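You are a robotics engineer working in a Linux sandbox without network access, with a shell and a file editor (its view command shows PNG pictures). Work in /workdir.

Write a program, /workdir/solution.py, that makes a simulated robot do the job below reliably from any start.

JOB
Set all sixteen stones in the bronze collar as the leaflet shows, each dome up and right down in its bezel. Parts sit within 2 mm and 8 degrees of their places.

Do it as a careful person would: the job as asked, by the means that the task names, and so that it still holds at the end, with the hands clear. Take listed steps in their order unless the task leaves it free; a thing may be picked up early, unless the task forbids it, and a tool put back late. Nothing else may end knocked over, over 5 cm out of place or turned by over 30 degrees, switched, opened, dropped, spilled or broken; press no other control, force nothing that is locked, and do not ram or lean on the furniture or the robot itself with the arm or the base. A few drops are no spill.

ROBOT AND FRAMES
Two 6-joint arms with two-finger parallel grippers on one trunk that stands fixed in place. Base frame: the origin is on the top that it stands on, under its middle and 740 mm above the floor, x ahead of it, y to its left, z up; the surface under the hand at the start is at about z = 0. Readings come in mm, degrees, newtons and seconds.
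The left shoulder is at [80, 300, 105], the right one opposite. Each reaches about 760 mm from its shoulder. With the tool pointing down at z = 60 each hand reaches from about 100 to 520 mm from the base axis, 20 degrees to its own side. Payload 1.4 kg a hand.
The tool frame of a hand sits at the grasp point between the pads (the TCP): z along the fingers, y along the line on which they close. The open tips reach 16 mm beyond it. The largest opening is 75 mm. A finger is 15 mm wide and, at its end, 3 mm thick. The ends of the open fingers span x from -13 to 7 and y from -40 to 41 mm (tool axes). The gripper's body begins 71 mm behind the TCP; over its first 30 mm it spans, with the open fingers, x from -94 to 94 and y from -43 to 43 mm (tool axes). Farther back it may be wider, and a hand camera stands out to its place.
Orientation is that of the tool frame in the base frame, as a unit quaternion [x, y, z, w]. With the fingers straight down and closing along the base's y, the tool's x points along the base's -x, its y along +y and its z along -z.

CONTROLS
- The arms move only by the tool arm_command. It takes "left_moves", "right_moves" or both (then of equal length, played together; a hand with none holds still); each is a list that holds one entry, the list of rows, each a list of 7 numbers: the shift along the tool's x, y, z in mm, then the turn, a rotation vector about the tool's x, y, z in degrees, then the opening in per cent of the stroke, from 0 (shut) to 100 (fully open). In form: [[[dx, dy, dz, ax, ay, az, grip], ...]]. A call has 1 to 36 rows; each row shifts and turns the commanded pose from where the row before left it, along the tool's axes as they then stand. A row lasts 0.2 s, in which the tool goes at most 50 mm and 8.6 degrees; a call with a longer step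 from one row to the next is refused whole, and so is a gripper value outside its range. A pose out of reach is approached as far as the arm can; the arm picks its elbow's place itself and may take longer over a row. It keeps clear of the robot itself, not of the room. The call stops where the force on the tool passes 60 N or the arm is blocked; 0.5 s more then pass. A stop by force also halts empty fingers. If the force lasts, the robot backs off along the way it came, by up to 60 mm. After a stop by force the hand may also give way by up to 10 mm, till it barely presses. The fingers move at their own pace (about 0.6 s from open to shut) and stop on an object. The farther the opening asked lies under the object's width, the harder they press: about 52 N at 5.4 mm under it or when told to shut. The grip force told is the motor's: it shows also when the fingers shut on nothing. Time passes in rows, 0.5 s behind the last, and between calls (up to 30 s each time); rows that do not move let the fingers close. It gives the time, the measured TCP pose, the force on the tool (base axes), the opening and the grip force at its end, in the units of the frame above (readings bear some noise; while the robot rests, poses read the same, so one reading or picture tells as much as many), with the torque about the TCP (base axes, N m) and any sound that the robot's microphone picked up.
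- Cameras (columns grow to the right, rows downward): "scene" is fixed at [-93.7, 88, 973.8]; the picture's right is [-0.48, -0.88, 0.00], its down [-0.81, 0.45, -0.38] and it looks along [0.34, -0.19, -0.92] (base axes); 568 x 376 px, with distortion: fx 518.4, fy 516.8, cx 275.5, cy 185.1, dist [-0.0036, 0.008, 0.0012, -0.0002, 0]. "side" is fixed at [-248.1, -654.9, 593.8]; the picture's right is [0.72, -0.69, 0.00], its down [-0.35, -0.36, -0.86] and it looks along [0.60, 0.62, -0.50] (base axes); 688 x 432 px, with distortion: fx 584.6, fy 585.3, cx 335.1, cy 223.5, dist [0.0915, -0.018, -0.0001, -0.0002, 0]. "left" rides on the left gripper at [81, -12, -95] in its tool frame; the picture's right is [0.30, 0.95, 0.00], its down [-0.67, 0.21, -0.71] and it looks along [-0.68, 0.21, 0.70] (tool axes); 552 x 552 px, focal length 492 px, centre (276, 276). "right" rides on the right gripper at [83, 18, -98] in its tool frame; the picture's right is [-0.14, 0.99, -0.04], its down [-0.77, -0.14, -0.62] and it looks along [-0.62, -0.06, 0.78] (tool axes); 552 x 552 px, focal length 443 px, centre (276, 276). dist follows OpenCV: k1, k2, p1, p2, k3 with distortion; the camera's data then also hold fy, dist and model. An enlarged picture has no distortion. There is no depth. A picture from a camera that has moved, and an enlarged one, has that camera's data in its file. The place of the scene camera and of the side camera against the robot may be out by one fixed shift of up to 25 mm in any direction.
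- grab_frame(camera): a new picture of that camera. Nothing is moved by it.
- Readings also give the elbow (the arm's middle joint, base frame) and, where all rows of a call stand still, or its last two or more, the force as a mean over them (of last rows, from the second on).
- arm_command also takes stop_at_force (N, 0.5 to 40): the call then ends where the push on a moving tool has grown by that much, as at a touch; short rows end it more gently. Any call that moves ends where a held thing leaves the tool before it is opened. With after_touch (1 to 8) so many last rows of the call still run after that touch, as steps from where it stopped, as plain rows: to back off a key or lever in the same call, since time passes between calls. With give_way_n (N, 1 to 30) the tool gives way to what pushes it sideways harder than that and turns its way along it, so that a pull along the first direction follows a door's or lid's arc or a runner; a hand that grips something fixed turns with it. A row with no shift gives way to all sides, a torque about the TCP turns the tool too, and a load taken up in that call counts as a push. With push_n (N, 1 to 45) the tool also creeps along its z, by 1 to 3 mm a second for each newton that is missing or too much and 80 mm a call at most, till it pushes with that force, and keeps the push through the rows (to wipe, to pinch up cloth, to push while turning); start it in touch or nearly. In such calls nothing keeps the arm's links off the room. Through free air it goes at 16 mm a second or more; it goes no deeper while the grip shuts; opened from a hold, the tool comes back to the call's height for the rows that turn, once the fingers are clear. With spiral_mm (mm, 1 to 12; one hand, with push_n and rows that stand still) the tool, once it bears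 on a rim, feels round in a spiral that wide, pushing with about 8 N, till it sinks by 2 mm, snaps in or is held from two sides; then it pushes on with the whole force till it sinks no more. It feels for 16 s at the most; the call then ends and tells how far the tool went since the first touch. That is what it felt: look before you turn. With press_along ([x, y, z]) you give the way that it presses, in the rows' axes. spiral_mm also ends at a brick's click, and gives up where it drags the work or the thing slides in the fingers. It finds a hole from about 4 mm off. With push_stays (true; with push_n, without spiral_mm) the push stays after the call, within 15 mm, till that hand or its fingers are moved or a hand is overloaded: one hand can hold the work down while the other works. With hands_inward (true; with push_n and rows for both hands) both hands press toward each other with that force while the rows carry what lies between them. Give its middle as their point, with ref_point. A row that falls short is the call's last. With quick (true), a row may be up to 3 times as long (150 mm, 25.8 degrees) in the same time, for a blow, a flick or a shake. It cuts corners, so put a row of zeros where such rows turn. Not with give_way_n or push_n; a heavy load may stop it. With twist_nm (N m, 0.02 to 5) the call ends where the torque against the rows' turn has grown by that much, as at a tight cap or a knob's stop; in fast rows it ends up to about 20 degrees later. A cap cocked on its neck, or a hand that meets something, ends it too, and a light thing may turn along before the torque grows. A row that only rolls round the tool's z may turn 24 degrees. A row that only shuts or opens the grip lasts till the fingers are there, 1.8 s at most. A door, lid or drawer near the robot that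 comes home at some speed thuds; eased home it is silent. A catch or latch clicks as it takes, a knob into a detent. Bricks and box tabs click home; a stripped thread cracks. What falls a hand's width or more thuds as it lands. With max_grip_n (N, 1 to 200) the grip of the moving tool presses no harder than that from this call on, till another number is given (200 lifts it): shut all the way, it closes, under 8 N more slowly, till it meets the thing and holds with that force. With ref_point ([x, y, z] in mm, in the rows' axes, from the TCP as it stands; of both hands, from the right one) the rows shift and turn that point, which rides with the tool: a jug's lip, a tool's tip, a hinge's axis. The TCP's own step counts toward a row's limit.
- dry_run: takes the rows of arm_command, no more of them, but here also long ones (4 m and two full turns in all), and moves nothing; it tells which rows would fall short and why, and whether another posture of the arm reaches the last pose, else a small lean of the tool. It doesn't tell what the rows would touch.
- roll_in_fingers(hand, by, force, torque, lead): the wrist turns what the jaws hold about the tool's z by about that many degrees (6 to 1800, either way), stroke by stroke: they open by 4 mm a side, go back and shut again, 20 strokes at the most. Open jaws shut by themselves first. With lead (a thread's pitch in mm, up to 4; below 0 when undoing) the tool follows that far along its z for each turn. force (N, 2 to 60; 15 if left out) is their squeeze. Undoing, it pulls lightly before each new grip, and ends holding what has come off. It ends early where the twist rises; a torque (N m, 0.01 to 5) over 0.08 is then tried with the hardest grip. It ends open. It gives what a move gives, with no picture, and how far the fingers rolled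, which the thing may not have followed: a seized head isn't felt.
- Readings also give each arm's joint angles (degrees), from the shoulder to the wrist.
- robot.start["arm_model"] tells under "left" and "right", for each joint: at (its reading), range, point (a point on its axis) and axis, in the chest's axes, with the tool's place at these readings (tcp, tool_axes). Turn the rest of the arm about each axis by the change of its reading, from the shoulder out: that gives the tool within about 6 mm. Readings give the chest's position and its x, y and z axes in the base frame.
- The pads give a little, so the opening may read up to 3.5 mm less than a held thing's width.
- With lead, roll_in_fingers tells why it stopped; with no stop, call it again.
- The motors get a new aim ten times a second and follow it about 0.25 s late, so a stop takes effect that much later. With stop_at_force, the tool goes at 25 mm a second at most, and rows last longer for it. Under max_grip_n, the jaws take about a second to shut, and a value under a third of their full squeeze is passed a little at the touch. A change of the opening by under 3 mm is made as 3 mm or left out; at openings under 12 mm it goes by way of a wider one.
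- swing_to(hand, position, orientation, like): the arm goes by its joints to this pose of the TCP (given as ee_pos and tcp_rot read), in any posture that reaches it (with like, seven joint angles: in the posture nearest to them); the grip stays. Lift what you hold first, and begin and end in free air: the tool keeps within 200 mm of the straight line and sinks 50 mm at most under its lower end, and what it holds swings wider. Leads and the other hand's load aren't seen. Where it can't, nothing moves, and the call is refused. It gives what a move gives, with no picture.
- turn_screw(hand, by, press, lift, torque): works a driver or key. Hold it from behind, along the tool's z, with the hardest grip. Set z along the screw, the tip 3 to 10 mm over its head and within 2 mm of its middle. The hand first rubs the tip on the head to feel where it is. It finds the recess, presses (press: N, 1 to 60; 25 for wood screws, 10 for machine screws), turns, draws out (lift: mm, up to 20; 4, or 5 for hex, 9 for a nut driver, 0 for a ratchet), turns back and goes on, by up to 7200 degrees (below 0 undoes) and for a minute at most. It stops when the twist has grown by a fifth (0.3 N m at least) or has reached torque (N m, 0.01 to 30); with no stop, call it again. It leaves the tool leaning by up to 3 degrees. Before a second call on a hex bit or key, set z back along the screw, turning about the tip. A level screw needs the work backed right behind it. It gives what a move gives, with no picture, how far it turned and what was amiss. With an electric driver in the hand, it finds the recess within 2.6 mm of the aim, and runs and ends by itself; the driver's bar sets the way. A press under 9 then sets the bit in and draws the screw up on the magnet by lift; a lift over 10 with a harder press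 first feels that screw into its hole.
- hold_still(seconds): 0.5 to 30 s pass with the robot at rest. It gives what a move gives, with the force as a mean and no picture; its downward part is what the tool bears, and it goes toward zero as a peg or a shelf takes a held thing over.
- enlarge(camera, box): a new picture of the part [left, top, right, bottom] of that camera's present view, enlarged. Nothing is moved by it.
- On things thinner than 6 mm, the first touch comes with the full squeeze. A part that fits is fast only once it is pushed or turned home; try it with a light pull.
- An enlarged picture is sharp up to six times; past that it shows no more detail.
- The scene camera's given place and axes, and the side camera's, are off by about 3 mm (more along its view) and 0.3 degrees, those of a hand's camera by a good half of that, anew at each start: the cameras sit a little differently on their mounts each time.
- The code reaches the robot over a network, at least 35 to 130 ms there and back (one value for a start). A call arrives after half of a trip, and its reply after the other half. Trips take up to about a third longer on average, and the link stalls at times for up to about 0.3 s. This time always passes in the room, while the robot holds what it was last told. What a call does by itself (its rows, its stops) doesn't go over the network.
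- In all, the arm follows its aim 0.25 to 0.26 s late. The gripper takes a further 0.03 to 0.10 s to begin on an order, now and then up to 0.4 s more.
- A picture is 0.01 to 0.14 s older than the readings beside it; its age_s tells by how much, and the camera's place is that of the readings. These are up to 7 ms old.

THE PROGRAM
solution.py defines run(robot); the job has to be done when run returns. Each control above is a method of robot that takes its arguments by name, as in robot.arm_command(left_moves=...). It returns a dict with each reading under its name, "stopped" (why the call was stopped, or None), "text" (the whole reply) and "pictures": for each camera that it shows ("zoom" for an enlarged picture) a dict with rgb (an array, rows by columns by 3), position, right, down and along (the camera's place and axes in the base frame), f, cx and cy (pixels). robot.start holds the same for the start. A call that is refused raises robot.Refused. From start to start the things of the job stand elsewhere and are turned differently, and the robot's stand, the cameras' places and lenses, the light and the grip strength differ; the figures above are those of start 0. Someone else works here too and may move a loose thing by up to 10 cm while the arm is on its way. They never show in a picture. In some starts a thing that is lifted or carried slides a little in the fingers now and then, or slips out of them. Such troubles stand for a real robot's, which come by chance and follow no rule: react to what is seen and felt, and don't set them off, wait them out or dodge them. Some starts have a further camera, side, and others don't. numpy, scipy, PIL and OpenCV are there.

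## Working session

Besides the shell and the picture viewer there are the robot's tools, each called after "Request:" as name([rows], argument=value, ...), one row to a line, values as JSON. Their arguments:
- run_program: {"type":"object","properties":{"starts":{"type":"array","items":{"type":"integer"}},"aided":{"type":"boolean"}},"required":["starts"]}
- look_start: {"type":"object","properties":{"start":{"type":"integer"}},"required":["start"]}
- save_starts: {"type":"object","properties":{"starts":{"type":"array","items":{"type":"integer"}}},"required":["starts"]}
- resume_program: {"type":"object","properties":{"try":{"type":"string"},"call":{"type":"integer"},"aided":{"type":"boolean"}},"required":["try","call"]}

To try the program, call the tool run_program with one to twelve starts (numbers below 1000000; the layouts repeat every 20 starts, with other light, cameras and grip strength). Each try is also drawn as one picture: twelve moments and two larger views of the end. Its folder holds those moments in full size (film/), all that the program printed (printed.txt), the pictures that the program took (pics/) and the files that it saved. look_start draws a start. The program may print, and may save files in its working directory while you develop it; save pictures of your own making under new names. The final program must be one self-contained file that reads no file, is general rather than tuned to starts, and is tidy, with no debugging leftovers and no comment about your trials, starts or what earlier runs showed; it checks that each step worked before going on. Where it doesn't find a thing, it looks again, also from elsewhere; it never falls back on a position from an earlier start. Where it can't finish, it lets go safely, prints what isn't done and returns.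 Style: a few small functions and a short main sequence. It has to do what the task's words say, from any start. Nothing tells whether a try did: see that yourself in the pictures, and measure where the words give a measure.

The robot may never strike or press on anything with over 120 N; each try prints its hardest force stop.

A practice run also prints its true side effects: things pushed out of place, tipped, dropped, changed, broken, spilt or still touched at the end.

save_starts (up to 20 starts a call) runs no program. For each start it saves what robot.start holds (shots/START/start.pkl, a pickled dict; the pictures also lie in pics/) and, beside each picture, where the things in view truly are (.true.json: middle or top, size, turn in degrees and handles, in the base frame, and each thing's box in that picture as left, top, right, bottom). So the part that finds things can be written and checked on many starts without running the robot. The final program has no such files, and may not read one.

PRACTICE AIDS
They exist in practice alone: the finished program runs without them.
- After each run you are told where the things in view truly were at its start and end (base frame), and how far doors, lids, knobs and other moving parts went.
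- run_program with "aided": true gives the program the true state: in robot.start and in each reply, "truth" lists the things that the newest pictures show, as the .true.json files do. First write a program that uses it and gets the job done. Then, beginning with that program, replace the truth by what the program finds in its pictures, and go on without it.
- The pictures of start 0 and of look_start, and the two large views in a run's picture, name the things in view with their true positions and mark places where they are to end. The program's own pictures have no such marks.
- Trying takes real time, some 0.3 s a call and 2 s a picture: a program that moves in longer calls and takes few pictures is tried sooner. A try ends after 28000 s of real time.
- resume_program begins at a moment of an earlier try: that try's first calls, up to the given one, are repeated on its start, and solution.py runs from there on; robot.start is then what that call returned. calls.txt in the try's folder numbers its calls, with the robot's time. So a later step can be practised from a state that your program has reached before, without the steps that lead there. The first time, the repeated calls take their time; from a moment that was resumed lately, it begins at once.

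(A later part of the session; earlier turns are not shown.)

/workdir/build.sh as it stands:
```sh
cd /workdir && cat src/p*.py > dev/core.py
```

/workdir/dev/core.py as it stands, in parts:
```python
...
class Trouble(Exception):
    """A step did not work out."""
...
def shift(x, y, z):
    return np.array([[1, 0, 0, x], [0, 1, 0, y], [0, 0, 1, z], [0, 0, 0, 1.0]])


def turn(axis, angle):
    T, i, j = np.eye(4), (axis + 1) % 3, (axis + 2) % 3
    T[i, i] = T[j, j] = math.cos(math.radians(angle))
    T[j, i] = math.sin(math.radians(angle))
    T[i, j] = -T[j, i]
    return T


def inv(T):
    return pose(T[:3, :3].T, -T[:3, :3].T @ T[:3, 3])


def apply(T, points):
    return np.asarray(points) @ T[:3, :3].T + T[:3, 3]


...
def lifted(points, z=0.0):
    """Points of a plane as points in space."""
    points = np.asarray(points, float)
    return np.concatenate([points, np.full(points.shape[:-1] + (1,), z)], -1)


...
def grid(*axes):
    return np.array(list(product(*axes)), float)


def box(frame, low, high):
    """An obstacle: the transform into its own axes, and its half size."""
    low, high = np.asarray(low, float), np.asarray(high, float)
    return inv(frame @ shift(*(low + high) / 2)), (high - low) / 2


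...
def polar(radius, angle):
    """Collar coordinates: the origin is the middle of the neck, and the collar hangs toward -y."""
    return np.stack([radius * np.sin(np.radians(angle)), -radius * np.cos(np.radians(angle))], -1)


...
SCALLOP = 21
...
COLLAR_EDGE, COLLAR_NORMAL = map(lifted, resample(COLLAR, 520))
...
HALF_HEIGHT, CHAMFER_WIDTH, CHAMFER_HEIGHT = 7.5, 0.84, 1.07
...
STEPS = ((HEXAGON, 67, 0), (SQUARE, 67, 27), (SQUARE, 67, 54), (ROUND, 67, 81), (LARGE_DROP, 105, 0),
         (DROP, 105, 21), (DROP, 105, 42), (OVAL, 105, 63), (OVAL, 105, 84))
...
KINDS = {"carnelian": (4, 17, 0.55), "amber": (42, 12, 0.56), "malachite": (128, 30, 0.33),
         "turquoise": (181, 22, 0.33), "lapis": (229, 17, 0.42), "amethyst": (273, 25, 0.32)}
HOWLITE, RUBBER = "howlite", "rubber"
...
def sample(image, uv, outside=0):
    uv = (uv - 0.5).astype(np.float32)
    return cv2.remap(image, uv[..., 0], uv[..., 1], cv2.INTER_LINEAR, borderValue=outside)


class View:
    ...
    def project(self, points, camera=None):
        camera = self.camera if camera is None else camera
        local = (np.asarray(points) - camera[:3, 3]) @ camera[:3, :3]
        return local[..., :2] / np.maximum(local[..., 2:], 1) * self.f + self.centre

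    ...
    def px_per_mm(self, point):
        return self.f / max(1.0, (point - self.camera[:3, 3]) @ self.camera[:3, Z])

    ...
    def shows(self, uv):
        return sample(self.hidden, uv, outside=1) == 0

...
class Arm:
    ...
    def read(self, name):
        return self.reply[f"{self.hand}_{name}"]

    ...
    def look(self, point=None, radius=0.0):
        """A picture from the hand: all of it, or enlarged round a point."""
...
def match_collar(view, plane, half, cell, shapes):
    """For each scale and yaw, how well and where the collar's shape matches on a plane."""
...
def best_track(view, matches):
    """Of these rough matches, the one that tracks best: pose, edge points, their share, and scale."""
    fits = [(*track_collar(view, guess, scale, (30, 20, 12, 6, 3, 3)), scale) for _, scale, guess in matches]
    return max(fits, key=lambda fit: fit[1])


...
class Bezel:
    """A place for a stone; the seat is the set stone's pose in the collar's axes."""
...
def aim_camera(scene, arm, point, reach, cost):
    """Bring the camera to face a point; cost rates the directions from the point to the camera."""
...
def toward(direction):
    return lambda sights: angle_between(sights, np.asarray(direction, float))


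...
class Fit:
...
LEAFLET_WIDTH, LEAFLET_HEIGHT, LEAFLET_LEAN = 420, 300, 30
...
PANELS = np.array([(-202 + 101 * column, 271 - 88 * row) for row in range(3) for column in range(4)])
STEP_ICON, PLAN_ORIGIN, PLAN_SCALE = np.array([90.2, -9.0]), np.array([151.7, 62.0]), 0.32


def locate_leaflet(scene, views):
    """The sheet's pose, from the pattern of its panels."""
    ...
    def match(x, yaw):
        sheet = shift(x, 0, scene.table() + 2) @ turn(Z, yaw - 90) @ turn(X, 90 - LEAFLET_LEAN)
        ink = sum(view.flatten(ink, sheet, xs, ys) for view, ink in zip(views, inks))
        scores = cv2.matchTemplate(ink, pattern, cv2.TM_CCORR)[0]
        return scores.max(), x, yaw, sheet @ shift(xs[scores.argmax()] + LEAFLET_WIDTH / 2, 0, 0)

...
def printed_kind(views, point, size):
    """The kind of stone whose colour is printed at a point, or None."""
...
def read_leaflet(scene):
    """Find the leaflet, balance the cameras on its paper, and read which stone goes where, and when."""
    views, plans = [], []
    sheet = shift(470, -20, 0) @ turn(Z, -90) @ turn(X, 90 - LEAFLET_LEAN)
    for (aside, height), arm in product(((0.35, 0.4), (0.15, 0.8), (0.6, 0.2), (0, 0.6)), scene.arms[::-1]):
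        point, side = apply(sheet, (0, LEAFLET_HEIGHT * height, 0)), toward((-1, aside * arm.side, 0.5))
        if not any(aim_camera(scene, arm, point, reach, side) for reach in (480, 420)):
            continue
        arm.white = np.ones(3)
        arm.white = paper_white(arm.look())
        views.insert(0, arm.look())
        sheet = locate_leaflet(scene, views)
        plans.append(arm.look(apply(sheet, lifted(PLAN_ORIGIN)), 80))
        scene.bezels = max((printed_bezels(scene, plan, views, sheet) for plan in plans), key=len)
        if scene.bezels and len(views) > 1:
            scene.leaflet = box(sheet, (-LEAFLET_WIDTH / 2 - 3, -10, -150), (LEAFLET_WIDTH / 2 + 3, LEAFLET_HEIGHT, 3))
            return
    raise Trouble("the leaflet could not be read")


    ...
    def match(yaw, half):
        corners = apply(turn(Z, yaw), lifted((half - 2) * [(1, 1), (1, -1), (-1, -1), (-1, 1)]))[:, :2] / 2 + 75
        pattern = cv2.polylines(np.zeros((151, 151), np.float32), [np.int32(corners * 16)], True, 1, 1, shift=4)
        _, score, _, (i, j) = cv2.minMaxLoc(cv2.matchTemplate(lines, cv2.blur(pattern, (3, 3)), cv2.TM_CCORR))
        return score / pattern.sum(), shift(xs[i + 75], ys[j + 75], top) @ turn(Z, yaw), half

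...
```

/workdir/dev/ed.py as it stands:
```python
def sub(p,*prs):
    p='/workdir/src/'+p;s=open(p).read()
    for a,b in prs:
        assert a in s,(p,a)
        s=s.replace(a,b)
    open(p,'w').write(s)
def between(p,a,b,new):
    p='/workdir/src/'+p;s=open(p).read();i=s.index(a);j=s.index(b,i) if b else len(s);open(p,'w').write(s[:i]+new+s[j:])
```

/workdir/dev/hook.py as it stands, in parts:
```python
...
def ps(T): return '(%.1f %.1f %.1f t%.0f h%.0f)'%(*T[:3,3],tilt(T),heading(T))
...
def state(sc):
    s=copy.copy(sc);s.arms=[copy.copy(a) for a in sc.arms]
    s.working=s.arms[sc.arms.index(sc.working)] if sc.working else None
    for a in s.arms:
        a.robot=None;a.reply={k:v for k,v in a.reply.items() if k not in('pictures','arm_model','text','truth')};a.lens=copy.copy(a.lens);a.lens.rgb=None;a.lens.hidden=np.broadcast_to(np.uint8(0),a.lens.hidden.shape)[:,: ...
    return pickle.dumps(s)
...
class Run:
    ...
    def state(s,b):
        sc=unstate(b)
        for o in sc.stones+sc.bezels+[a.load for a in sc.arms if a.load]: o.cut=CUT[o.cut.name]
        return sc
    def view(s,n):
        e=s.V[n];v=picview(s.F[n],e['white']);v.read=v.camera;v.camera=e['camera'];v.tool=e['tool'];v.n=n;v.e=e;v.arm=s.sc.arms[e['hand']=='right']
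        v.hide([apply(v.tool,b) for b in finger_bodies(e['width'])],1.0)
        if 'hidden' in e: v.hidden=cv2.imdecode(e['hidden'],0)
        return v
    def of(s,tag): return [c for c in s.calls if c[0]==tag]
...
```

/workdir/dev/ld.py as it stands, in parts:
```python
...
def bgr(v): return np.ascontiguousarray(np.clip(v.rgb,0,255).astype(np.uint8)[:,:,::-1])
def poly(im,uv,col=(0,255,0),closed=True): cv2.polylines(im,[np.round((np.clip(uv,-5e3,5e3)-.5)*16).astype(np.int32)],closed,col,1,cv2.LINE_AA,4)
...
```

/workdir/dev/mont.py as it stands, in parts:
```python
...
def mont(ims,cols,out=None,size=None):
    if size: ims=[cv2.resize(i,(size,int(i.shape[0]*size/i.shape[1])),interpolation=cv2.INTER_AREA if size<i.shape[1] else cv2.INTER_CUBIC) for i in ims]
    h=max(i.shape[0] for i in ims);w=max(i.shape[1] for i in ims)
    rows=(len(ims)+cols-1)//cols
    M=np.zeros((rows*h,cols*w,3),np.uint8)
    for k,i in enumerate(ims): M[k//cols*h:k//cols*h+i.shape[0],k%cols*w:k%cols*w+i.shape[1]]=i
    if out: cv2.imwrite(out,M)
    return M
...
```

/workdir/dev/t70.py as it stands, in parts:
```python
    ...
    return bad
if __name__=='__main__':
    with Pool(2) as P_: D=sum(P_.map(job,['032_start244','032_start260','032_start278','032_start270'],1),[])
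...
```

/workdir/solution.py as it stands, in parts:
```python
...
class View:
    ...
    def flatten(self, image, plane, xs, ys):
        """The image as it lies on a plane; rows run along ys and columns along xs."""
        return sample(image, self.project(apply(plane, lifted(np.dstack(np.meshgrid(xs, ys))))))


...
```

View /workdir/out/show.jpg

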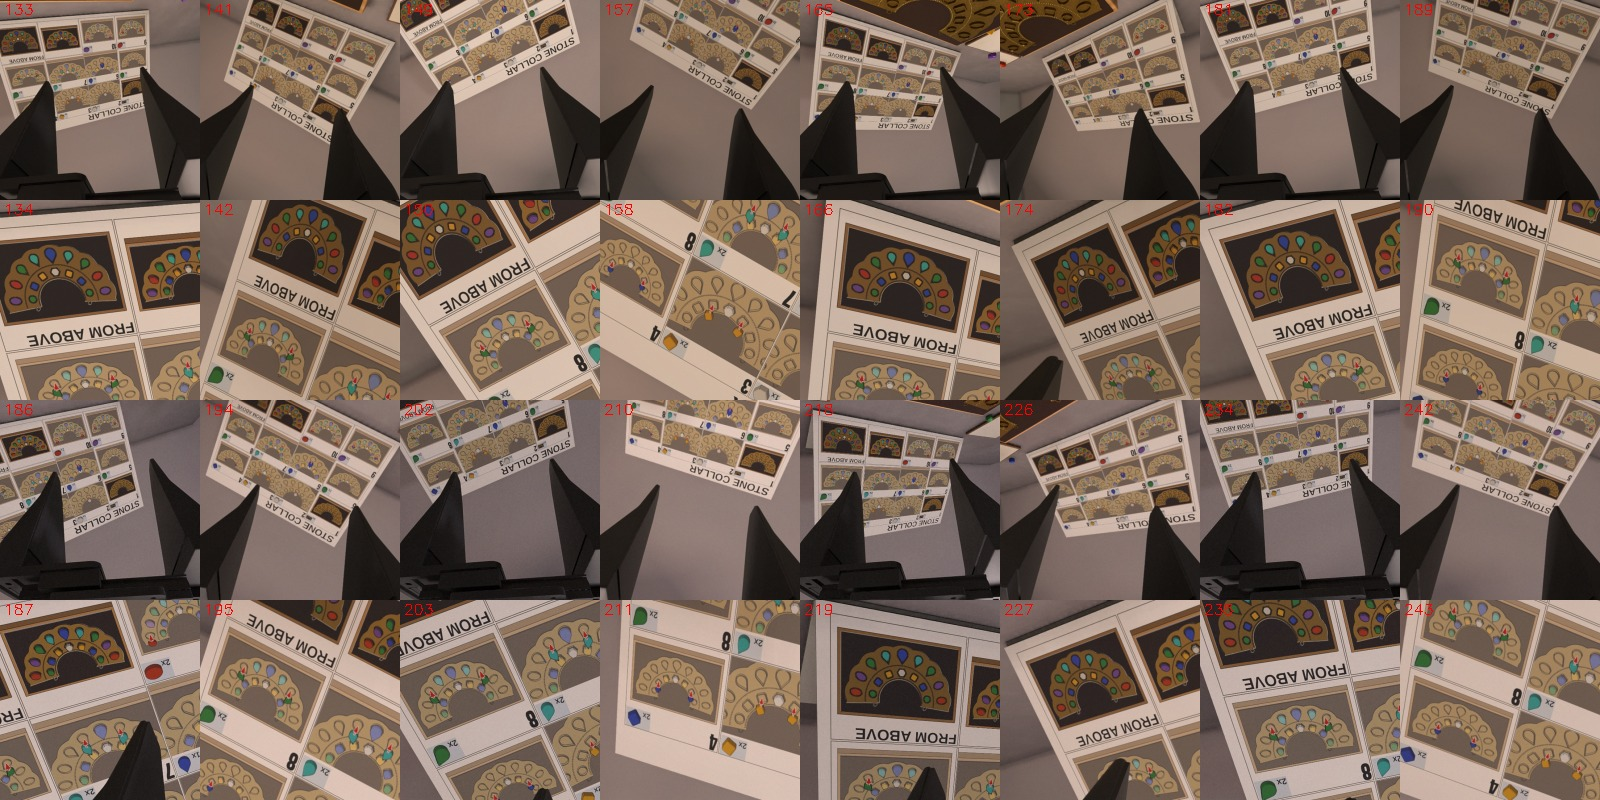

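```bash
cd /workdir && cat > dev/t75.py <<'EOF'
from hook import *
import sys
def leafviews(R):
    a=R.of('leaf')[0][1];b=R.of('stock')[0][1] if R.of('stock') else 1e9
    N=[n for n in sorted(R.V) if a<n<=b+1]
    return [(R.view(N[i+1]),R.view(N[i+2])) for i in range(0,len(N)-2,3)]
if __name__=='__main__':
  for f in sorted(glob.glob('/workdir/runs/03[0-3]_*/log.pkl')):
    R=Run(f.split('/')[-2]);V=leafviews(R)
    if len(V)<4: continue
    sc=R.state(R.of('leaf')[0][2]);print(f.split('/')[-2],len(V),'scale %.2f'%sc.scale)
    views,plans=[],[]
    for v,p in V:
        views.insert(0,v);plans.append(p);sheet=locate_leaflet(sc,views)
        ic=''.join((printed_kind(views,apply(sheet,lifted(pn+STEP_ICON)),3) or '---')[:3]+' ' for pn in PANELS[1:10])
        s,_,drawn=next(match_collar(p,sheet@shift(*PLAN_ORIGIN,0),60,1,[(PLAN_SCALE,0)]))
        pk=''.join((printed_kind([p],apply(drawn,lifted(PLAN_SCALE*polar(r,a))),1) or '-').replace('amber','y')[0] for _,r,an in STEPS for a in sorted({an,-an}))
        print('  ',v.arm.hand[0],ps(sheet),ic,pk,'%.2f'%s,(inv(sheet)@drawn)[:2,3]-PLAN_ORIGIN)
EOF
python dev/t75.py
```

```text
030_start214 4 scale 0.93
   r (526.7 -4.0 0.9 t60 h-94) how amb --- mal lap tur mal ame car  hyyllmmlttmmaacc 0.15 [ 1. -1.]
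   l (527.4 -6.0 0.9 t60 h-96) how amb --- mal lap tur mal ame car  hyyllmmlttmmaacc 0.13 [3. 2.]
   r (527.5 -6.0 0.9 t60 h-95) how amb lap how how tur mal ame car  ----mhh------chh 0.04 [2. 9.]
   l (527.5 -6.0 0.9 t60 h-95) how amb lap mal lap tur mal ame car  ---------------- 0.00 [-10.  -9.]
030_start229 8 scale 0.92
   r (466.6 -126.8 0.9 t60 h-98) how --- --- mal lap --- --- ame car  --------------y- 0.00 [-6.  8.]
   l (463.2 -130.7 0.9 t60 h-98) how amb how mal how how how ame car  -y-y-hh---c-y-h- 0.04 [-2.  9.]
   r (463.2 -130.7 0.9 t60 h-98) how amb lap mal lap tur mal ame car  ---------------- 0.00 [-2. -5.]
   l (463.9 -130.3 0.9 t60 h-99) how amb how mal how how how ame car  ---------------- 0.00 [-10. -10.]
   r (461.6 -128.5 0.9 t60 h-99) how how how mal lap tur mal ame car  hyyllmmlttmmaacc 0.16 [ 0. -0.]
   l (460.8 -130.4 0.9 t60 h-99) how amb how mal lap how mal ame car  hyyllmmlttmmaacc 0.13 [ 6. -2.]
   r (461.7 -130.6 0.9 t60 h-98) how amb how mal lap tur mal ame car  hyyllmm----maacc 0.14 [2. 0.]
   l (460.7 -130.6 0.9 t60 h-98) how amb lap mal lap tur mal ame car  ---------------- 0.00 [-5.  0.]
031_start242 4 scale 1.00
   r (503.7 -119.8 -1.8 t60 h-93) how --- --- mal lap tur --- ame car  ---y-h----c-y-y- 0.03 [-9.  8.]
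   l (503.1 -121.7 -1.8 t60 h-94) how amb --- mal lap tur mal ame car  hyyllmmlttmmaacc 0.18 [3. 0.]
   r (501.8 -121.8 -1.8 t60 h-93) how amb --- mal lap tur mal ame car  ---------------- 0.00 [-9. -3.]
   l (503.1 -121.7 -1.8 t60 h-94) how amb lap mal lap tur mal ame car  ---------------- 0.00 [-10. -10.]
031_start247 4 scale 0.92
   r (467.1 -78.0 2.5 t60 h-89) how amb --- mal lap tur mal ame car  hy-l-m-lt-m-a-c- 0.08 [ 2. -2.]
   l (468.3 -80.0 2.5 t60 h-90) how amb --- mal lap tur mal ame car  hyyllmmlttmmaacc 0.14 [ 3. -1.]
   r (467.3 -80.0 2.5 t60 h-90) how amb --- mal lap tur mal ame car  ---l-m----m-a-c- 0.05 [ 1. -2.]
   l (468.7 -80.0 2.5 t60 h-90) how amb lap mal lap tur mal ame car  ---------------- 0.00 [-10. -10.]
031_start251 5 scale 1.01
   r (443.4 -58.0 1.4 t60 h-90) how --- lap mal lap tur mal car ame  hyyl-m-lttm-c-a- 0.10 [ 3. -2.]
   l (440.2 -60.0 1.4 t60 h-90) how --- lap mal lap tur mal car ame  hyyllmm-t-m-ccaa 0.11 [ 3. -1.]
   r (440.2 -60.0 1.4 t60 h-90) how amb lap mal lap tur mal car ame  ---------------- 0.00 [ 6. -3.]
   l (440.0 -60.0 1.4 t60 h-90) how amb lap mal lap tur mal car ame  ---------------- 0.00 [-10. -10.]
   r (441.6 -60.0 1.4 t60 h-89) how amb lap mal lap tur mal car ame  hyyllmmlttmmccaa 0.13 [-2. -1.]
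032_start269 5 scale 0.93
   r (459.1 -128.5 -0.9 t60 h-99) how --- --- mal lap tur --- ame car  ---------------- 0.00 [-7. -9.]
   l (457.9 -132.6 -0.9 t60 h-98) how amb --- mal lap how how ame car  -y-llmm-----a-cc 0.08 [ 4. -2.]
   r (457.9 -132.6 -0.9 t60 h-98) how amb --- mal lap tur mal ame car  hy-y-h------c-h- 0.04 [-6.  9.]
   l (458.4 -132.6 -0.9 t60 h-98) how amb lap mal lap tur mal ame car  ---------------- 0.00 [-10. -10.]
   r (455.9 -130.3 -0.9 t60 h-99) how amb lap mal lap tur mal ame car  hyyllmmlttmmaacc 0.14 [ 0. -1.]
033_start209 5 scale 0.92
   r (457.7 -130.6 -1.1 t60 h-98) how --- --- mal lap tur --- ame car  ------------y-y- 0.01 [-9.  8.]
   l (457.4 -132.6 -1.1 t60 h-98) how --- lap mal lap tur mal ame car  hhhyhhh---a-cyhh 0.06 [-3.  8.]
   r (457.4 -132.6 -1.1 t60 h-98) how amb lap mal lap tur mal ame car  ---------------- 0.00 [8. 3.]
   l (457.4 -132.6 -1.1 t60 h-98) how amb lap mal lap tur mal ame car  ---------------- 0.00 [-10. -10.]
   r (455.9 -130.3 -1.1 t60 h-99) how amb lap mal how tur mal ame car  hyyllmmlttmmaacc 0.15 [ 1. -3.]
033_start212 5 scale 1.07
   r (472.8 -49.7 2.0 t60 h-96) amb --- --- mal lap --- --- ame car  hy-l-m-lt-m-a-c- 0.06 [3. 1.]
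   l (472.6 -51.7 2.0 t60 h-96) car --- lap mal lap --- mal ame car  hhhyhhh---a-c-hh 0.04 [-2.  9.]
   r (471.9 -51.8 2.0 t60 h-96) car amb lap mal lap mal mal ame car  ---------------- 0.00 [8. 0.]
   l (471.9 -51.8 2.0 t60 h-96) amb amb lap mal lap tur mal ame car  ---------------- 0.00 [-10. -10.]
   r (473.1 -51.8 2.0 t60 h-95) car amb lap mal lap mal mal ame car  hyyllmmlttmmaacc 0.10 [-3.  1.]
```

```bash
cd /workdir && cmp solution.py bak/solution_035.py && echo "solution.py is the tested one" && sed -i 's/if a<n<=b+1/if a+1<n<=b+1/' dev/t75.py && python dev/t75.py && cat > dev/t76.py <<'EOF'
from t75 import *
ims=[]
for name in sys.argv[1:]:
    R=Run(name);V=leafviews(R);sc=R.state(R.of('leaf')[0][2]);sheet=locate_leaflet(sc,[v for v,_ in V])
    xs,ys=np.arange(-230,230.),np.arange(310,-10.,-1)
    for v,p in V:
        im=np.ascontiguousarray(v.flatten(bgr(v),sheet,xs,ys))
        for pn in PANELS[1:10]:
            x,y=pn+STEP_ICON;cv2.rectangle(im,(int(x+230-3),int(310-y-3)),(int(x+230+3),int(310-y+3)),(255,0,255),1)
        cv2.putText(im,'%d %s'%(v.n,v.arm.hand),(3,12),0,.42,(0,255,255),1);ims.append(im)
mont(ims[:9],3,'out/show.jpg')
EOF
python dev/t76.py 030_start229
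```

```text
solution.py is the tested one
030_start214 4 scale 0.93
   r (526.7 -4.0 0.9 t60 h-94) how amb --- mal lap tur mal ame car  hyyllmmlttmmaacc 0.16 [ 1. -1.]
   l (527.4 -6.0 0.9 t60 h-96) how amb --- mal lap tur mal ame car  hyyllmmlttmmaacc 0.15 [2. 3.]
   r (527.5 -6.0 0.9 t60 h-95) how amb lap how how tur mal ame car  ----mhh------chh 0.04 [2. 9.]
   l (527.5 -6.0 0.9 t60 h-95) how amb lap mal lap tur mal ame car  ---------------- 0.00 [9. 1.]
030_start229 8 scale 0.92
   r (466.6 -126.8 0.9 t60 h-98) how --- --- mal lap --- --- ame car  --------------y- 0.00 [-7.  5.]
   l (463.2 -130.7 0.9 t60 h-98) how how how mal lap how how ame car  -y-y-hh---h-y-h- 0.03 [-2.  9.]
   r (463.2 -130.7 0.9 t60 h-98) how amb lap mal lap tur mal ame car  ---------------- 0.00 [ 9. -2.]
   l (463.9 -130.3 0.9 t60 h-99) how amb how mal how how how ame car  ---------------- 0.00 [-10. -10.]
   r (461.6 -128.5 0.9 t60 h-99) how how how mal lap tur mal ame car  hyyllmmlttmmaacc 0.17 [0. 1.]
   l (460.8 -130.4 0.9 t60 h-99) how amb how mal lap how mal ame car  hyyllmmlttmmaacc 0.16 [ 6. -1.]
   r (461.7 -130.6 0.9 t60 h-98) how amb how mal lap tur mal ame car  hyyllmm----maacc 0.14 [1. 0.]
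   l (460.7 -130.6 0.9 t60 h-98) how amb lap mal lap tur mal ame car  ---------------- 0.00 [9. 2.]
031_start242 4 scale 1.00
   r (503.7 -119.8 -1.8 t60 h-93) how --- --- mal lap tur --- ame car  ---y-h----y-y-y- 0.03 [-9.  8.]
   l (503.1 -121.7 -1.8 t60 h-94) how amb --- mal lap tur mal ame car  hyyllmmlttmmaacc 0.18 [3. 1.]
   r (501.8 -121.8 -1.8 t60 h-93) how amb --- mal lap tur mal ame car  ---------------- 0.00 [-7. -2.]
   l (503.1 -121.7 -1.8 t60 h-94) how amb lap mal lap tur mal ame car  ---------------- 0.00 [-10. -10.]
031_start247 4 scale 0.92
   r (467.1 -78.0 2.5 t60 h-89) how amb --- mal lap tur mal ame car  hy-l-m-lt-m-a-c- 0.08 [ 2. -1.]
   l (468.3 -80.0 2.5 t60 h-90) how amb --- mal lap tur mal ame car  hyyllmmlttmmaacc 0.15 [ 2. -1.]
   r (467.3 -80.0 2.5 t60 h-90) how amb --- mal lap tur mal ame car  ---l-m----m-a-c- 0.05 [ 1. -2.]
   l (468.7 -80.0 2.5 t60 h-90) how amb lap mal lap tur mal ame car  ---------------- 0.00 [-10. -10.]
031_start251 5 scale 1.01
   r (443.4 -58.0 1.4 t60 h-90) how --- lap mal lap tur mal car ame  hyyllm-lttm-c-a- 0.10 [ 3. -2.]
   l (440.2 -60.0 1.4 t60 h-90) how --- lap mal lap tur mal car ame  hyyllmm-t-m-ccaa 0.12 [ 4. -2.]
   r (440.2 -60.0 1.4 t60 h-90) how amb lap mal lap tur mal car ame  ---------------- 0.01 [ 1. -2.]
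   l (440.0 -60.0 1.4 t60 h-90) how amb lap mal lap tur mal car ame  ---------------- 0.00 [-10. -10.]
   r (441.6 -60.0 1.4 t60 h-89) how amb lap mal lap tur mal car ame  hyyllmmlttmmccaa 0.15 [-2.  0.]
032_start269 5 scale 0.93
   r (459.1 -128.5 -0.9 t60 h-99) how --- --- mal lap tur --- ame car  ---------------- 0.00 [-3.  5.]
   l (457.9 -132.6 -0.9 t60 h-98) how amb --- mal lap tur how ame car  -y-llmm-----a-cc 0.09 [ 4. -3.]
   r (457.9 -132.6 -0.9 t60 h-98) how amb --- mal lap tur mal ame car  hy-y-h------c-h- 0.03 [-6.  9.]
   l (458.4 -132.6 -0.9 t60 h-98) how amb lap mal lap tur mal ame car  ---------------- 0.00 [-10. -10.]
   r (455.9 -130.3 -0.9 t60 h-99) how amb lap mal lap tur mal ame car  hyyllmmlttmmaacc 0.15 [ 0. -1.]
033_start209 5 scale 0.92
   r (457.7 -130.6 -1.1 t60 h-98) how --- --- mal lap tur --- ame car  ------------y-y- 0.01 [-9.  8.]
   l (457.4 -132.6 -1.1 t60 h-98) how --- lap mal lap tur mal ame car  ---l-mm-----a-cc 0.07 [ 4. -2.]
   r (457.4 -132.6 -1.1 t60 h-98) how amb lap mal lap tur mal ame car  ---------------- 0.00 [5. 3.]
   l (457.4 -132.6 -1.1 t60 h-98) how amb lap mal lap tur mal ame car  ---------------- 0.00 [-10. -10.]
   r (455.9 -130.3 -1.1 t60 h-99) how amb lap mal lap tur mal ame car  hyyllmmlttmmaacc 0.15 [ 1. -3.]
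033_start212 5 scale 1.07
   r (472.8 -49.7 2.0 t60 h-96) how --- --- mal lap --- --- ame car  hy-l-m-lt-m-a-c- 0.06 [3. 1.]
   l (472.6 -51.7 2.0 t60 h-96) how --- lap mal lap --- mal ame car  ---l-m------a-c- 0.04 [ 4. -1.]
   r (473.1 -51.8 2.0 t60 h-95) how amb lap mal lap tur mal ame car  ---------------- 0.00 [-3. -2.]
   l (471.9 -51.8 2.0 t60 h-96) how amb lap mal lap tur mal ame car  ---------------- 0.00 [-10. -10.]
   r (473.1 -51.8 2.0 t60 h-95) how amb lap mal lap tur mal ame car  hyyllmmlttmmaacc 0.10 [-3.  1.]
```

View /workdir/out/show.jpg

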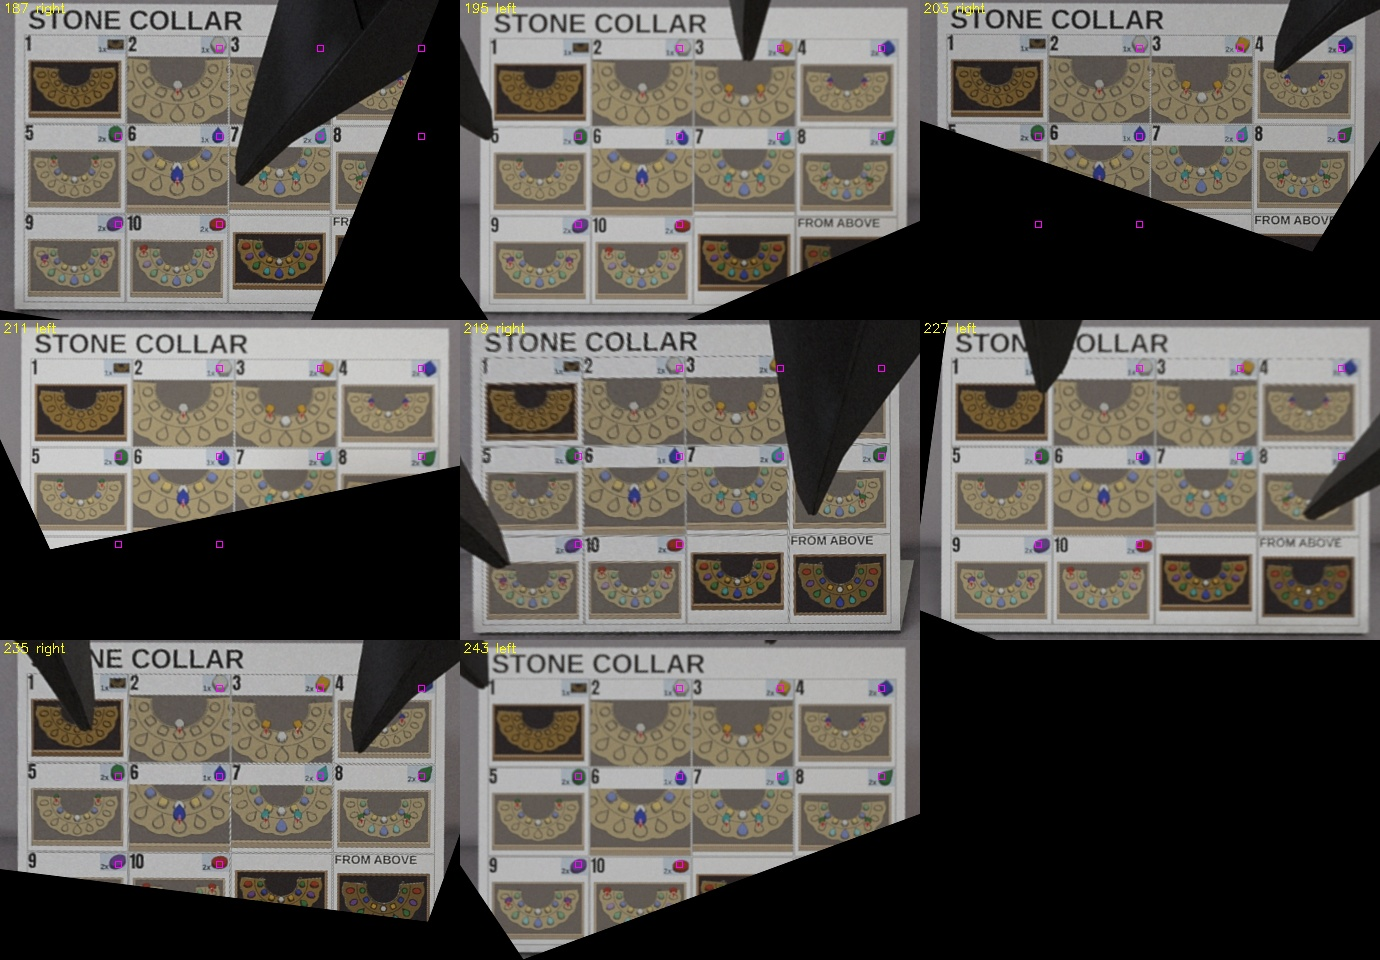

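```bash
cd /workdir && python - <<'EOF'
import re,glob
for d in sorted(glob.glob('runs/03[0-5]_*')+glob.glob('runs/027_*')):
    L=[l.split() for l in open(d+'/calls.txt')]
    L=[l for l in L if len(l)>3 and l[3]!='dry_run']
    s=''.join({'arm_command':'a','enlarge':'E','hold_still':'h'}.get(l[3],'?') for l in L)
    s=s[:s.index('EEE')]
    t=''.join('c' if len(e)==1 else 'F' for e in re.findall('E+',s))
    t=' '.join('%s%d'%(m[0],len(m)) for m in re.findall('c+|F+',t))
    if t!='c13 F2 c13 F2': print(d[5:],t,[l.strip() for l in open(d+'/printed.txt') if 'calib' in l])
EOF
grep -h -E " cal |calibrate" runs/03[0-3]_*/log.txt | sed -E 's/.*\(([0-9]+, [0-9.]+)\)$/\1/' | tr '\n' '|' | cut -c1-1500
```

```text
027_start203 c13 F2 c13 F3 []
027_start205 c13 F3 c13 F2 []
030_start214 c32 F2 c13 F2 []
030_start216 c16 F2 c13 F2 []
030_start223 c13 F2 c13 F3 []
030_start229 c26 F2 c13 F2 []
031_start223 c13 F2 c13 F3 []
031_start245 c26 F2 c13 F4 []
032_start273 c19 F2 c13 F2 []
033_start206 c13 F2 c19 F2 []
033_start273 c19 F2 c13 F2 []
034_start307 c13 F2 c13 F4 []
  55   62    2   !! TROUBLE calibrate the left arm could not be calibrated|  55   62    2  PRINT calibrate: the left arm could not be calibrated|26, 0.87|26, 0.98|26, 0.73|26, 0.68|26, 0.79|25, 0.75|  54   54    3   !! TROUBLE calibrate the left arm could not be calibrated|  54   54    3  PRINT calibrate: the left arm could not be calibrated|26, 0.9|26, 0.85|26, 0.83|26, 0.82|26, 1.05|26, 0.83|26, 0.77|  55   62    2   !! TROUBLE calibrate the left arm could not be calibrated|  55   62    2  PRINT calibrate: the left arm could not be calibrated|26, 0.75|26, 0.72|26, 0.69|26, 1.14|26, 0.81|26, 0.73|26, 0.82|26, 0.79|26, 0.87|26, 0.75|26, 0.94|26, 1.02|26, 0.81|26, 0.62|26, 0.83|26, 1.14|26, 1.06|26, 0.92|26, 0.73|
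```

```bash
cd /workdir && cat dev/ed.py; grep -n "def printed_kind" -r src; cat dev/sol_fault.py
```

```text
def sub(p,*prs):
    p='/workdir/src/'+p;s=open(p).read()
    for a,b in prs:
        assert a in s,(p,a)
        s=s.replace(a,b)
    open(p,'w').write(s)
def between(p,a,b,new):
    p='/workdir/src/'+p;s=open(p).read();i=s.index(a);j=s.index(b,i) if b else len(s);open(p,'w').write(s[:i]+new+s[j:])
src/p7_calibrate.py:127:def printed_kind(views, point, size):
import sys
sys.path.insert(0,'/workdir/dev')
import hook
hook.FAULT[:]=.17,.12
def run(robot): hook.main(robot)
```

```bash
cd /workdir && cat > dev/t77.py <<'EOF'
from hook import *
import sys
ims=[]
for name,lo,n in (('030_start214',0,9),('032_start273',0,9),('033_start206',17,9),('030_start216',0,9)):
    R=Run(name);N=sorted(R.V)[lo:lo+n];sc=R.sc
    for k in N:
        v=R.view(k);im=bgr(v)
        matches = match_collar(v, shift(300, 0, 30), 460, 4, product((0.9,1,1.1) if lo==0 else [sc.scale], range(0, 360, 7)))
        collar, _, _, scale = best_track(v, sorted(matches, key=lambda match: -match[0])[:8])
        collar, count, share, _ = best_track(v, [(0, scale, collar @ turn(Z, SCALLOP * i)) for i in range(-3, 4)])
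        poly(im,v.project(apply(collar,COLLAR_EDGE*scale)),(0,255,0))
        im=cv2.resize(im,(177,177),interpolation=cv2.INTER_AREA);cv2.putText(im,'%s:%d %d %.2f'%(name[-3:],k,count,share),(2,170),0,.45,(0,255,255),1);ims.append(im)
mont(ims,9,'out/show.jpg')
EOF
python dev/t77.py; for r in 030_start214 030_start229 031_start245; do head -8 runs/$r/log.txt | cut -c1-170; done
```

```text
  55   62    2   !! TROUBLE calibrate the left arm could not be calibrated
  55   62    2  PRINT calibrate: the left arm could not be calibrated
 205  221   14  cal 0.934 (205.0 57.3 28.0 t0 h7) [array([ 1.43, -0.4 , -2.05]), array([-1.82,  0.32,  0.94])] (26, 0.87)
 235  257   24  leaflet ['how', 'amb', 'lap', 'mal', 'tur', 'mal', 'ame', 'car'] [array([1.06, 1.02, 0.92], dtype=float32), array([1.04, 1.01, 0.94], dtype=float32)]
 385  486   33   inspect carne OK 3 oval (375.9 -347.1 16.9 t1 h-27) h18.0 d4 0.81 lead 0.34
 403  518   38   inspect carne OK 4 oval (470.4 186.8 16.2 t3 h-11) h17.3 d6 0.60 lead 0.34
 415  540   41   inspect amber OK 3 squa (262.1 171.5 15.0 t1 h18) h16.2 d1 0.77 lead 0.26
 427  561   45   inspect amber OK 3 squa (452.9 138.0 15.9 t1 h-115) h17.0 d6 0.78 lead 0.24
  54   54    3   !! TROUBLE calibrate the left arm could not be calibrated
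  54   54    3  PRINT calibrate: the left arm could not be calibrated
 181  187   12  cal 0.925 (295.0 -139.7 27.7 t0 h-93) [array([ 0.91,  0.78, -3.2 ]), array([-5.78,  2.75,  1.64])] (26, 0.9)
 243  281   44  leaflet ['how', 'amb', 'lap', 'mal', 'tur', 'mal', 'ame', 'car'] [array([1.1 , 0.98, 0.92], dtype=float32), array([1.08, 0.98, 0.95], dtype=float32)]
 417  535   55   inspect carne OK 3 oval (177.8 -348.5 16.6 t1 h141) h17.8 d8 0.70 lead 0.35
 431  557   58   inspect carne OK 3 oval (366.8 146.1 14.7 t3 h-38) h15.8 d6 0.69 lead 0.34
 443  577   62   inspect amber OK 3 squa (318.2 210.4 7.4 t1 h51) h8.5 d3 0.77 lead 0.28
 455  599   65   inspect amber OK 3 squa (215.0 196.7 6.6 t1 h125) h7.7 d3 0.82 lead 0.26
  55   62    2   !! TROUBLE calibrate the left arm could not be calibrated
  55   62    2  PRINT calibrate: the left arm could not be calibrated
 192  213   11  cal 0.956 (284.3 13.1 31.2 t0 h-83) [array([ 1.77,  1.05, -1.64]), array([-1.61, -0.93, -1.71])] (26, 0.75)
 206  228   14  leaflet ['how', 'amb', 'lap', 'mal', 'tur', 'mal', 'ame', 'car'] [array([1.04, 1.  , 0.95], dtype=float32), array([1.05, 1.  , 0.95], dtype=float32)]
 378  506   26   inspect carne OK 3 oval (313.0 -329.4 18.2 t0 h-122) h16.8 d8 0.81 lead 0.41
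 392  533   29   inspect carne OK 3 oval (187.8 212.8 8.6 t1 h-18) h7.2 d5 0.81 lead 0.29
 404  555   33   inspect amber OK 3 squa (318.6 184.5 17.7 t0 h13) h16.3 d3 0.74 lead 0.39
 416  576   36   inspect amber OK 3 squa (288.3 205.1 17.2 t2 h-0) h15.8 d3 0.68 lead 0.31
```

View /workdir/out/show.jpg

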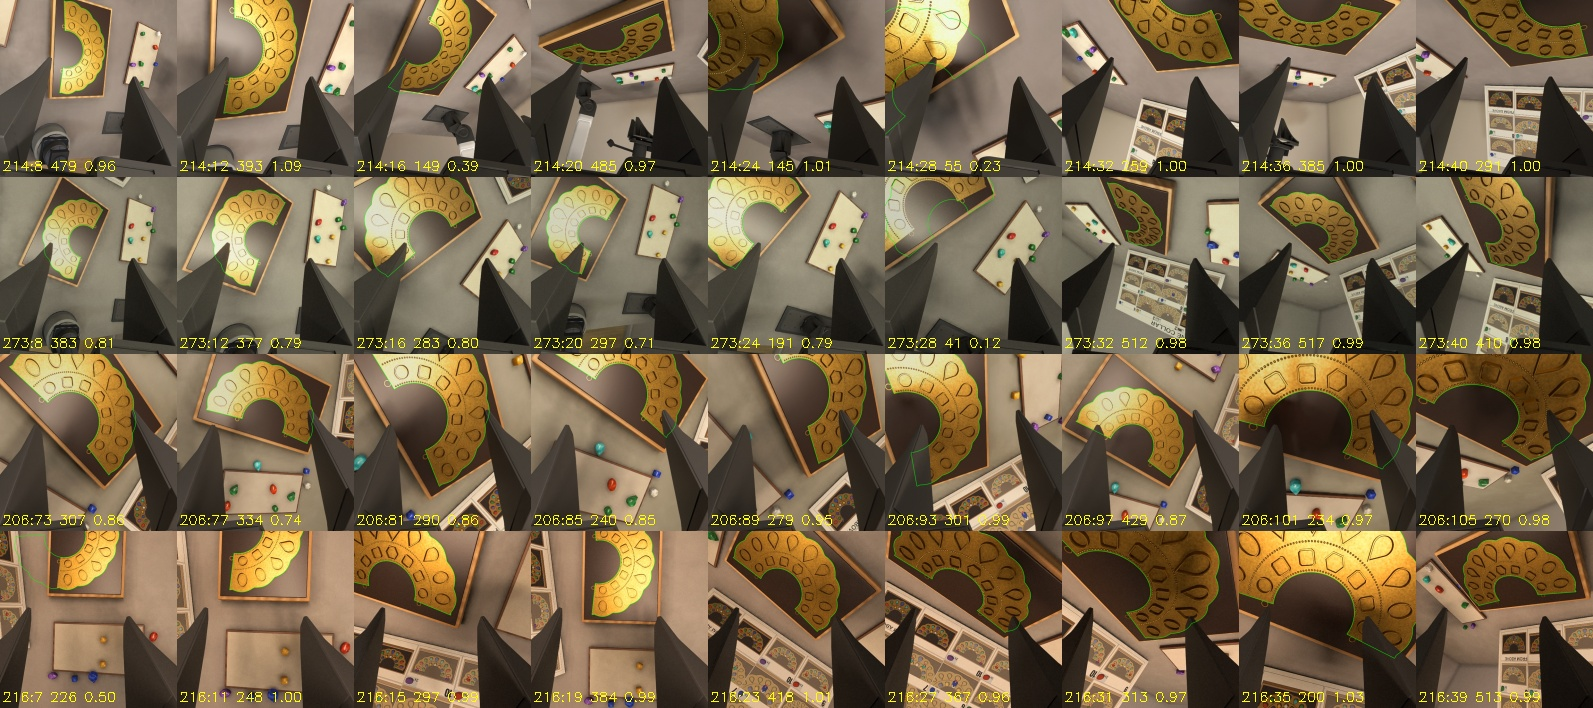

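```bash
cd /workdir && cp -r src bak/src7 && cd dev && python - <<'EOF'
from ed import *
between('p7_calibrate.py','def printed_kind(',None,'''def printed_kind(view, point, size):
    """The kind of stone whose colour is printed at a point; None if the point isn't in view."""
    uv = view.project(point) + view.px_per_mm(point) * size * grid(*[np.linspace(-1, 1, 5)] * 2)[None]
    if not view.shows(uv).all():
        return None
    hue, saturation, _ = cv2.cvtColor(np.median(sample(view.rgb, uv), 1)[None], cv2.COLOR_RGB2HSV)[0, 0]
    nearest = min(KINDS, key=lambda kind: abs((hue - KINDS[kind][0] + 180) % 360 - 180))
    return nearest if saturation > 0.25 else HOWLITE


def step_kind(views, sheet, panel):
    """The kind of stone that most views show in a step's corner, each of which may be placed a little off."""
    votes = []
    for view in views:
        kinds = [printed_kind(view, apply(sheet, lifted(panel + STEP_ICON + (x, 0))), 2) for x in range(-10, 11, 2)]
        commonest = max(KINDS, key=kinds.count)
        if kinds.count(commonest) > 2:
            votes.append(commonest)
        elif all(kinds):
            votes.append(HOWLITE)
    return max(votes, key=votes.count, default=None)


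def printed_bezels(scene, close, steps, sheet):
    """The bezels in the order of the steps; empty unless the steps' kinds agree with the plan in the close view."""
    _, _, drawn = next(match_collar(close, sheet @ shift(*PLAN_ORIGIN, 0), 68, 1, [(PLAN_SCALE, 0)]))
    plan, ordered = [], []
    for cut, radius, angle in STEPS:
        for angle in sorted({angle, -angle}):
            kind = printed_kind(close, apply(drawn, lifted(PLAN_SCALE * polar(radius, angle))), 1)
            plan.append(Bezel(kind, cut, turn(Z, angle) @ shift(0, -radius * scene.scale, HALF_HEIGHT * scene.scale)))
    for (cut, _, angle), kind in zip(STEPS, steps):
        step = [bezel for bezel in plan if kind and (bezel.kind, bezel.cut) == (kind, cut) and bezel not in ordered]
        if len(step) != (2 if angle else 1):
            return []
        ordered += step
    return ordered


def paper_tint(view, sheet):
    xs, ys = np.arange(-LEAFLET_WIDTH / 2, LEAFLET_WIDTH / 2, 2), np.arange(0, LEAFLET_HEIGHT, 2)
    pixels = view.flatten(cv2.blur(view.rgb, (3, 3)), sheet, xs, ys).reshape(-1, 3) + 1
    white = np.median(pixels[pixels.min(1) >= np.percentile(pixels.min(1), 85)], 0)
    return white / white.mean()


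def read_leaflet(scene):
    """Find the leaflet, balance the cameras on its paper, and read which stone goes where, and when."""
    views, plans = [], []
    sheet = shift(470, -20, 0) @ turn(Z, -90) @ turn(X, 90 - LEAFLET_LEAN)
    for aside, target, arm in product((0.35, 0.6, 0.1), LEAFLET_LOOKS, scene.arms[::-1]):
        point, side = apply(sheet, lifted(target)), toward((-1, aside * arm.side, 0.5))
        if not any(aim_camera(scene, arm, point, reach, side) for reach in (480, 420)):
            continue
        views.append(arm.look())
        sheet = locate_leaflet(scene, views[-6:])
        tint = paper_tint(views[-1], sheet)
        arm.white, views[-1].rgb = arm.white * tint, views[-1].rgb / tint
        plans.append(arm.look(apply(sheet, lifted(PLAN_ORIGIN)), 80))
        steps = [step_kind(views, sheet, panel) for panel in PANELS[1:1 + len(STEPS)]]
        scene.bezels = max((printed_bezels(scene, plan, steps, sheet) for plan in plans), key=len)
        if scene.bezels and len(views) > 1:
            scene.leaflet = box(sheet, (-LEAFLET_WIDTH / 2 - 3, -10, -150), (LEAFLET_WIDTH / 2 + 3, LEAFLET_HEIGHT, 3))
            return
    raise Trouble("the leaflet could not be read")
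'''+open('/workdir/src/p7_calibrate.py').read().split('the leaflet could not be read")\n')[1])
sub('p7_calibrate.py',('np.array([151.7, 62.0]), 0.32\n','np.array([151.7, 62.0]), 0.32\nLEAFLET_LOOKS = ((0, 110), (110, 70), (110, 220), (-60, 200))\n'))
EOF
cd .. && sh build.sh && diff <(sed -n '/finding the stones/,$p' dev/core.py) <(sed -n '/finding the stones/,$p' solution.py) && echo rest-same
cat > dev/t78.py <<'EOF'
from t75 import *
from multiprocessing import Pool
def job(name):
    try: R=Run(name);V=leafviews(R);sc=R.state(R.of('leaf')[0][2]);want=[b.kind for b in R.sc.bezels]
    except Exception as e: return None
    if not V or len(want)!=16: return None
    ws=[want[i] for i in (0,1,3,5,7,8,10,12,14)];sheet=locate_leaflet(sc,[v for v,_ in V][-6:]);out=[];T=[]
    for v,p in V:
        T.append(np.abs(paper_tint(v,sheet)-1).max())
        k=[step_kind([v],sheet,pn) for pn in PANELS[1:10]]
        s,_,drawn=next(match_collar(p,sheet@shift(*PLAN_ORIGIN,0),68,1,[(PLAN_SCALE,0)]))
        pk=[printed_kind(p,apply(drawn,lifted(PLAN_SCALE*polar(r,a))),1) for _,r,an in STEPS for a in sorted({an,-an})]
        out.append(''.join('-' if a is None else '.' if a==b else 'X' for a,b in zip(k,ws))+('P' if pk==want else '!' if all(pk) else '_'))
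    return name,' '.join(out),'tint %.3f'%max(T)
cv2.setNumThreads(1)
names=[f.split('/')[-2] for f in sorted(glob.glob('/workdir/runs/%s_*/log.pkl'%sys.argv[1]))]
for r in map(job,names):
    if r: print(*r)
EOF
python dev/t78.py '03[0-3]'
```

```text
rest-same
030_start214 ..-......P ..-......P .......--_ .......--_ tint 0.002
030_start216 .--...-.._ ..-......P .......--_ tint 0.002
030_start217 ..-......P .........P tint 0.012
030_start218 ---.-.-.._ ..-......P .......--_ tint 0.001
030_start219 .-.......P ..-......P tint 0.002
030_start223 .........P .........P tint 0.001
030_start229 .--..--.._ ........._ .......--_ .......--_ .--......P ......-..P ..-......_ ........._ tint 0.003
030_start232 .--......_ ..-......P .......--_ tint 0.001
031_start223 .......-.P .........P tint 0.001
031_start240 ..--..-..P ..-......P .......--_ tint 0.026
031_start241 ..-......P .-.......P tint 0.001
031_start242 .--...-.._ ..-......P ..-....--_ ......-.-_ tint 0.003
031_start244 ..-...-..P ..-......_ .......--_ tint 0.002
031_start245 .........P .........P tint 0.000
031_start246 ..--..-..P .-......._ .......--_ tint 0.002
031_start247 ..-......_ ..-......P ..-....--_ ......---_ tint 0.002
031_start248 .-......._ .........P tint 0.002
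031_start251 .-......._ .--..-..._ .......--_ ......-.._ ..-...-..P tint 0.017
032_start244 ..-...-..P ..-......_ .......--_ tint 0.002
032_start260 -........P ..-......P tint 0.001
032_start262 ..-...-.._ ..--..-..P .......--_ tint 0.001
032_start269 .--...-.._ ..-......_ ..-....--_ .......--_ ..-...--.P tint 0.001
032_start270 -........P .-......._ ..-....--_ tint 0.001
032_start273 .........P ..-......P tint 0.001
032_start276 .-......._ ...-.....P tint 0.001
032_start278 -.-...-.._ ..-......P .......--_ tint 0.001
033_start203 ..-......P .........P tint 0.001
033_start206 -........P .........P tint 0.015
033_start209 .--...-.._ .-...-..._ .......--_ ......-.-_ ..-......P tint 0.004
033_start212 .--..--.._ .-...-..._ .......--_ ......-.._ .--...-..P tint 0.001
033_start273 .........P ..-......P tint 0.001
033_start284 -........P ..-......P tint 0.002
```

```bash
cd /workdir && sh build.sh && awk 'length>120{print FILENAME": "FNR}' dev/core.py; python /tmp/u.py 2>&1 | tail -3; cp dev/core.py solution.py && python -c "import solution; print('imports ok')" && wc -l solution.py && sed -n '/the leaflet$/,/^def locate_leaflet/p' solution.py
```

```text
local scan score
local scan score
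['            print(f"{bezel.kind} {bezel.cut.name}: {trouble}")', '            print(f"{step.__name__}: {trouble}")', '    print("All sixteen stones are set." if done else f"Not done. Not set or not checked: {\', \'.join(left) or \'all\'}.")']
imports ok
1837 solution.py
# ---------------------------------------------------------------- the leaflet

LEAFLET_WIDTH, LEAFLET_HEIGHT, LEAFLET_LEAN = 420, 300, 30
# On the sheet, from the middle of its lower edge: each panel's top left corner, and the plan in the last one.
PANELS = np.array([(-202 + 101 * column, 271 - 88 * row) for row in range(3) for column in range(4)])
STEP_ICON, PLAN_ORIGIN, PLAN_SCALE = np.array([90.2, -9.0]), np.array([151.7, 62.0]), 0.32
LEAFLET_LOOKS = ((0, 110), (110, 70), (110, 220), (-60, 200))


def locate_leaflet(scene, views):
```

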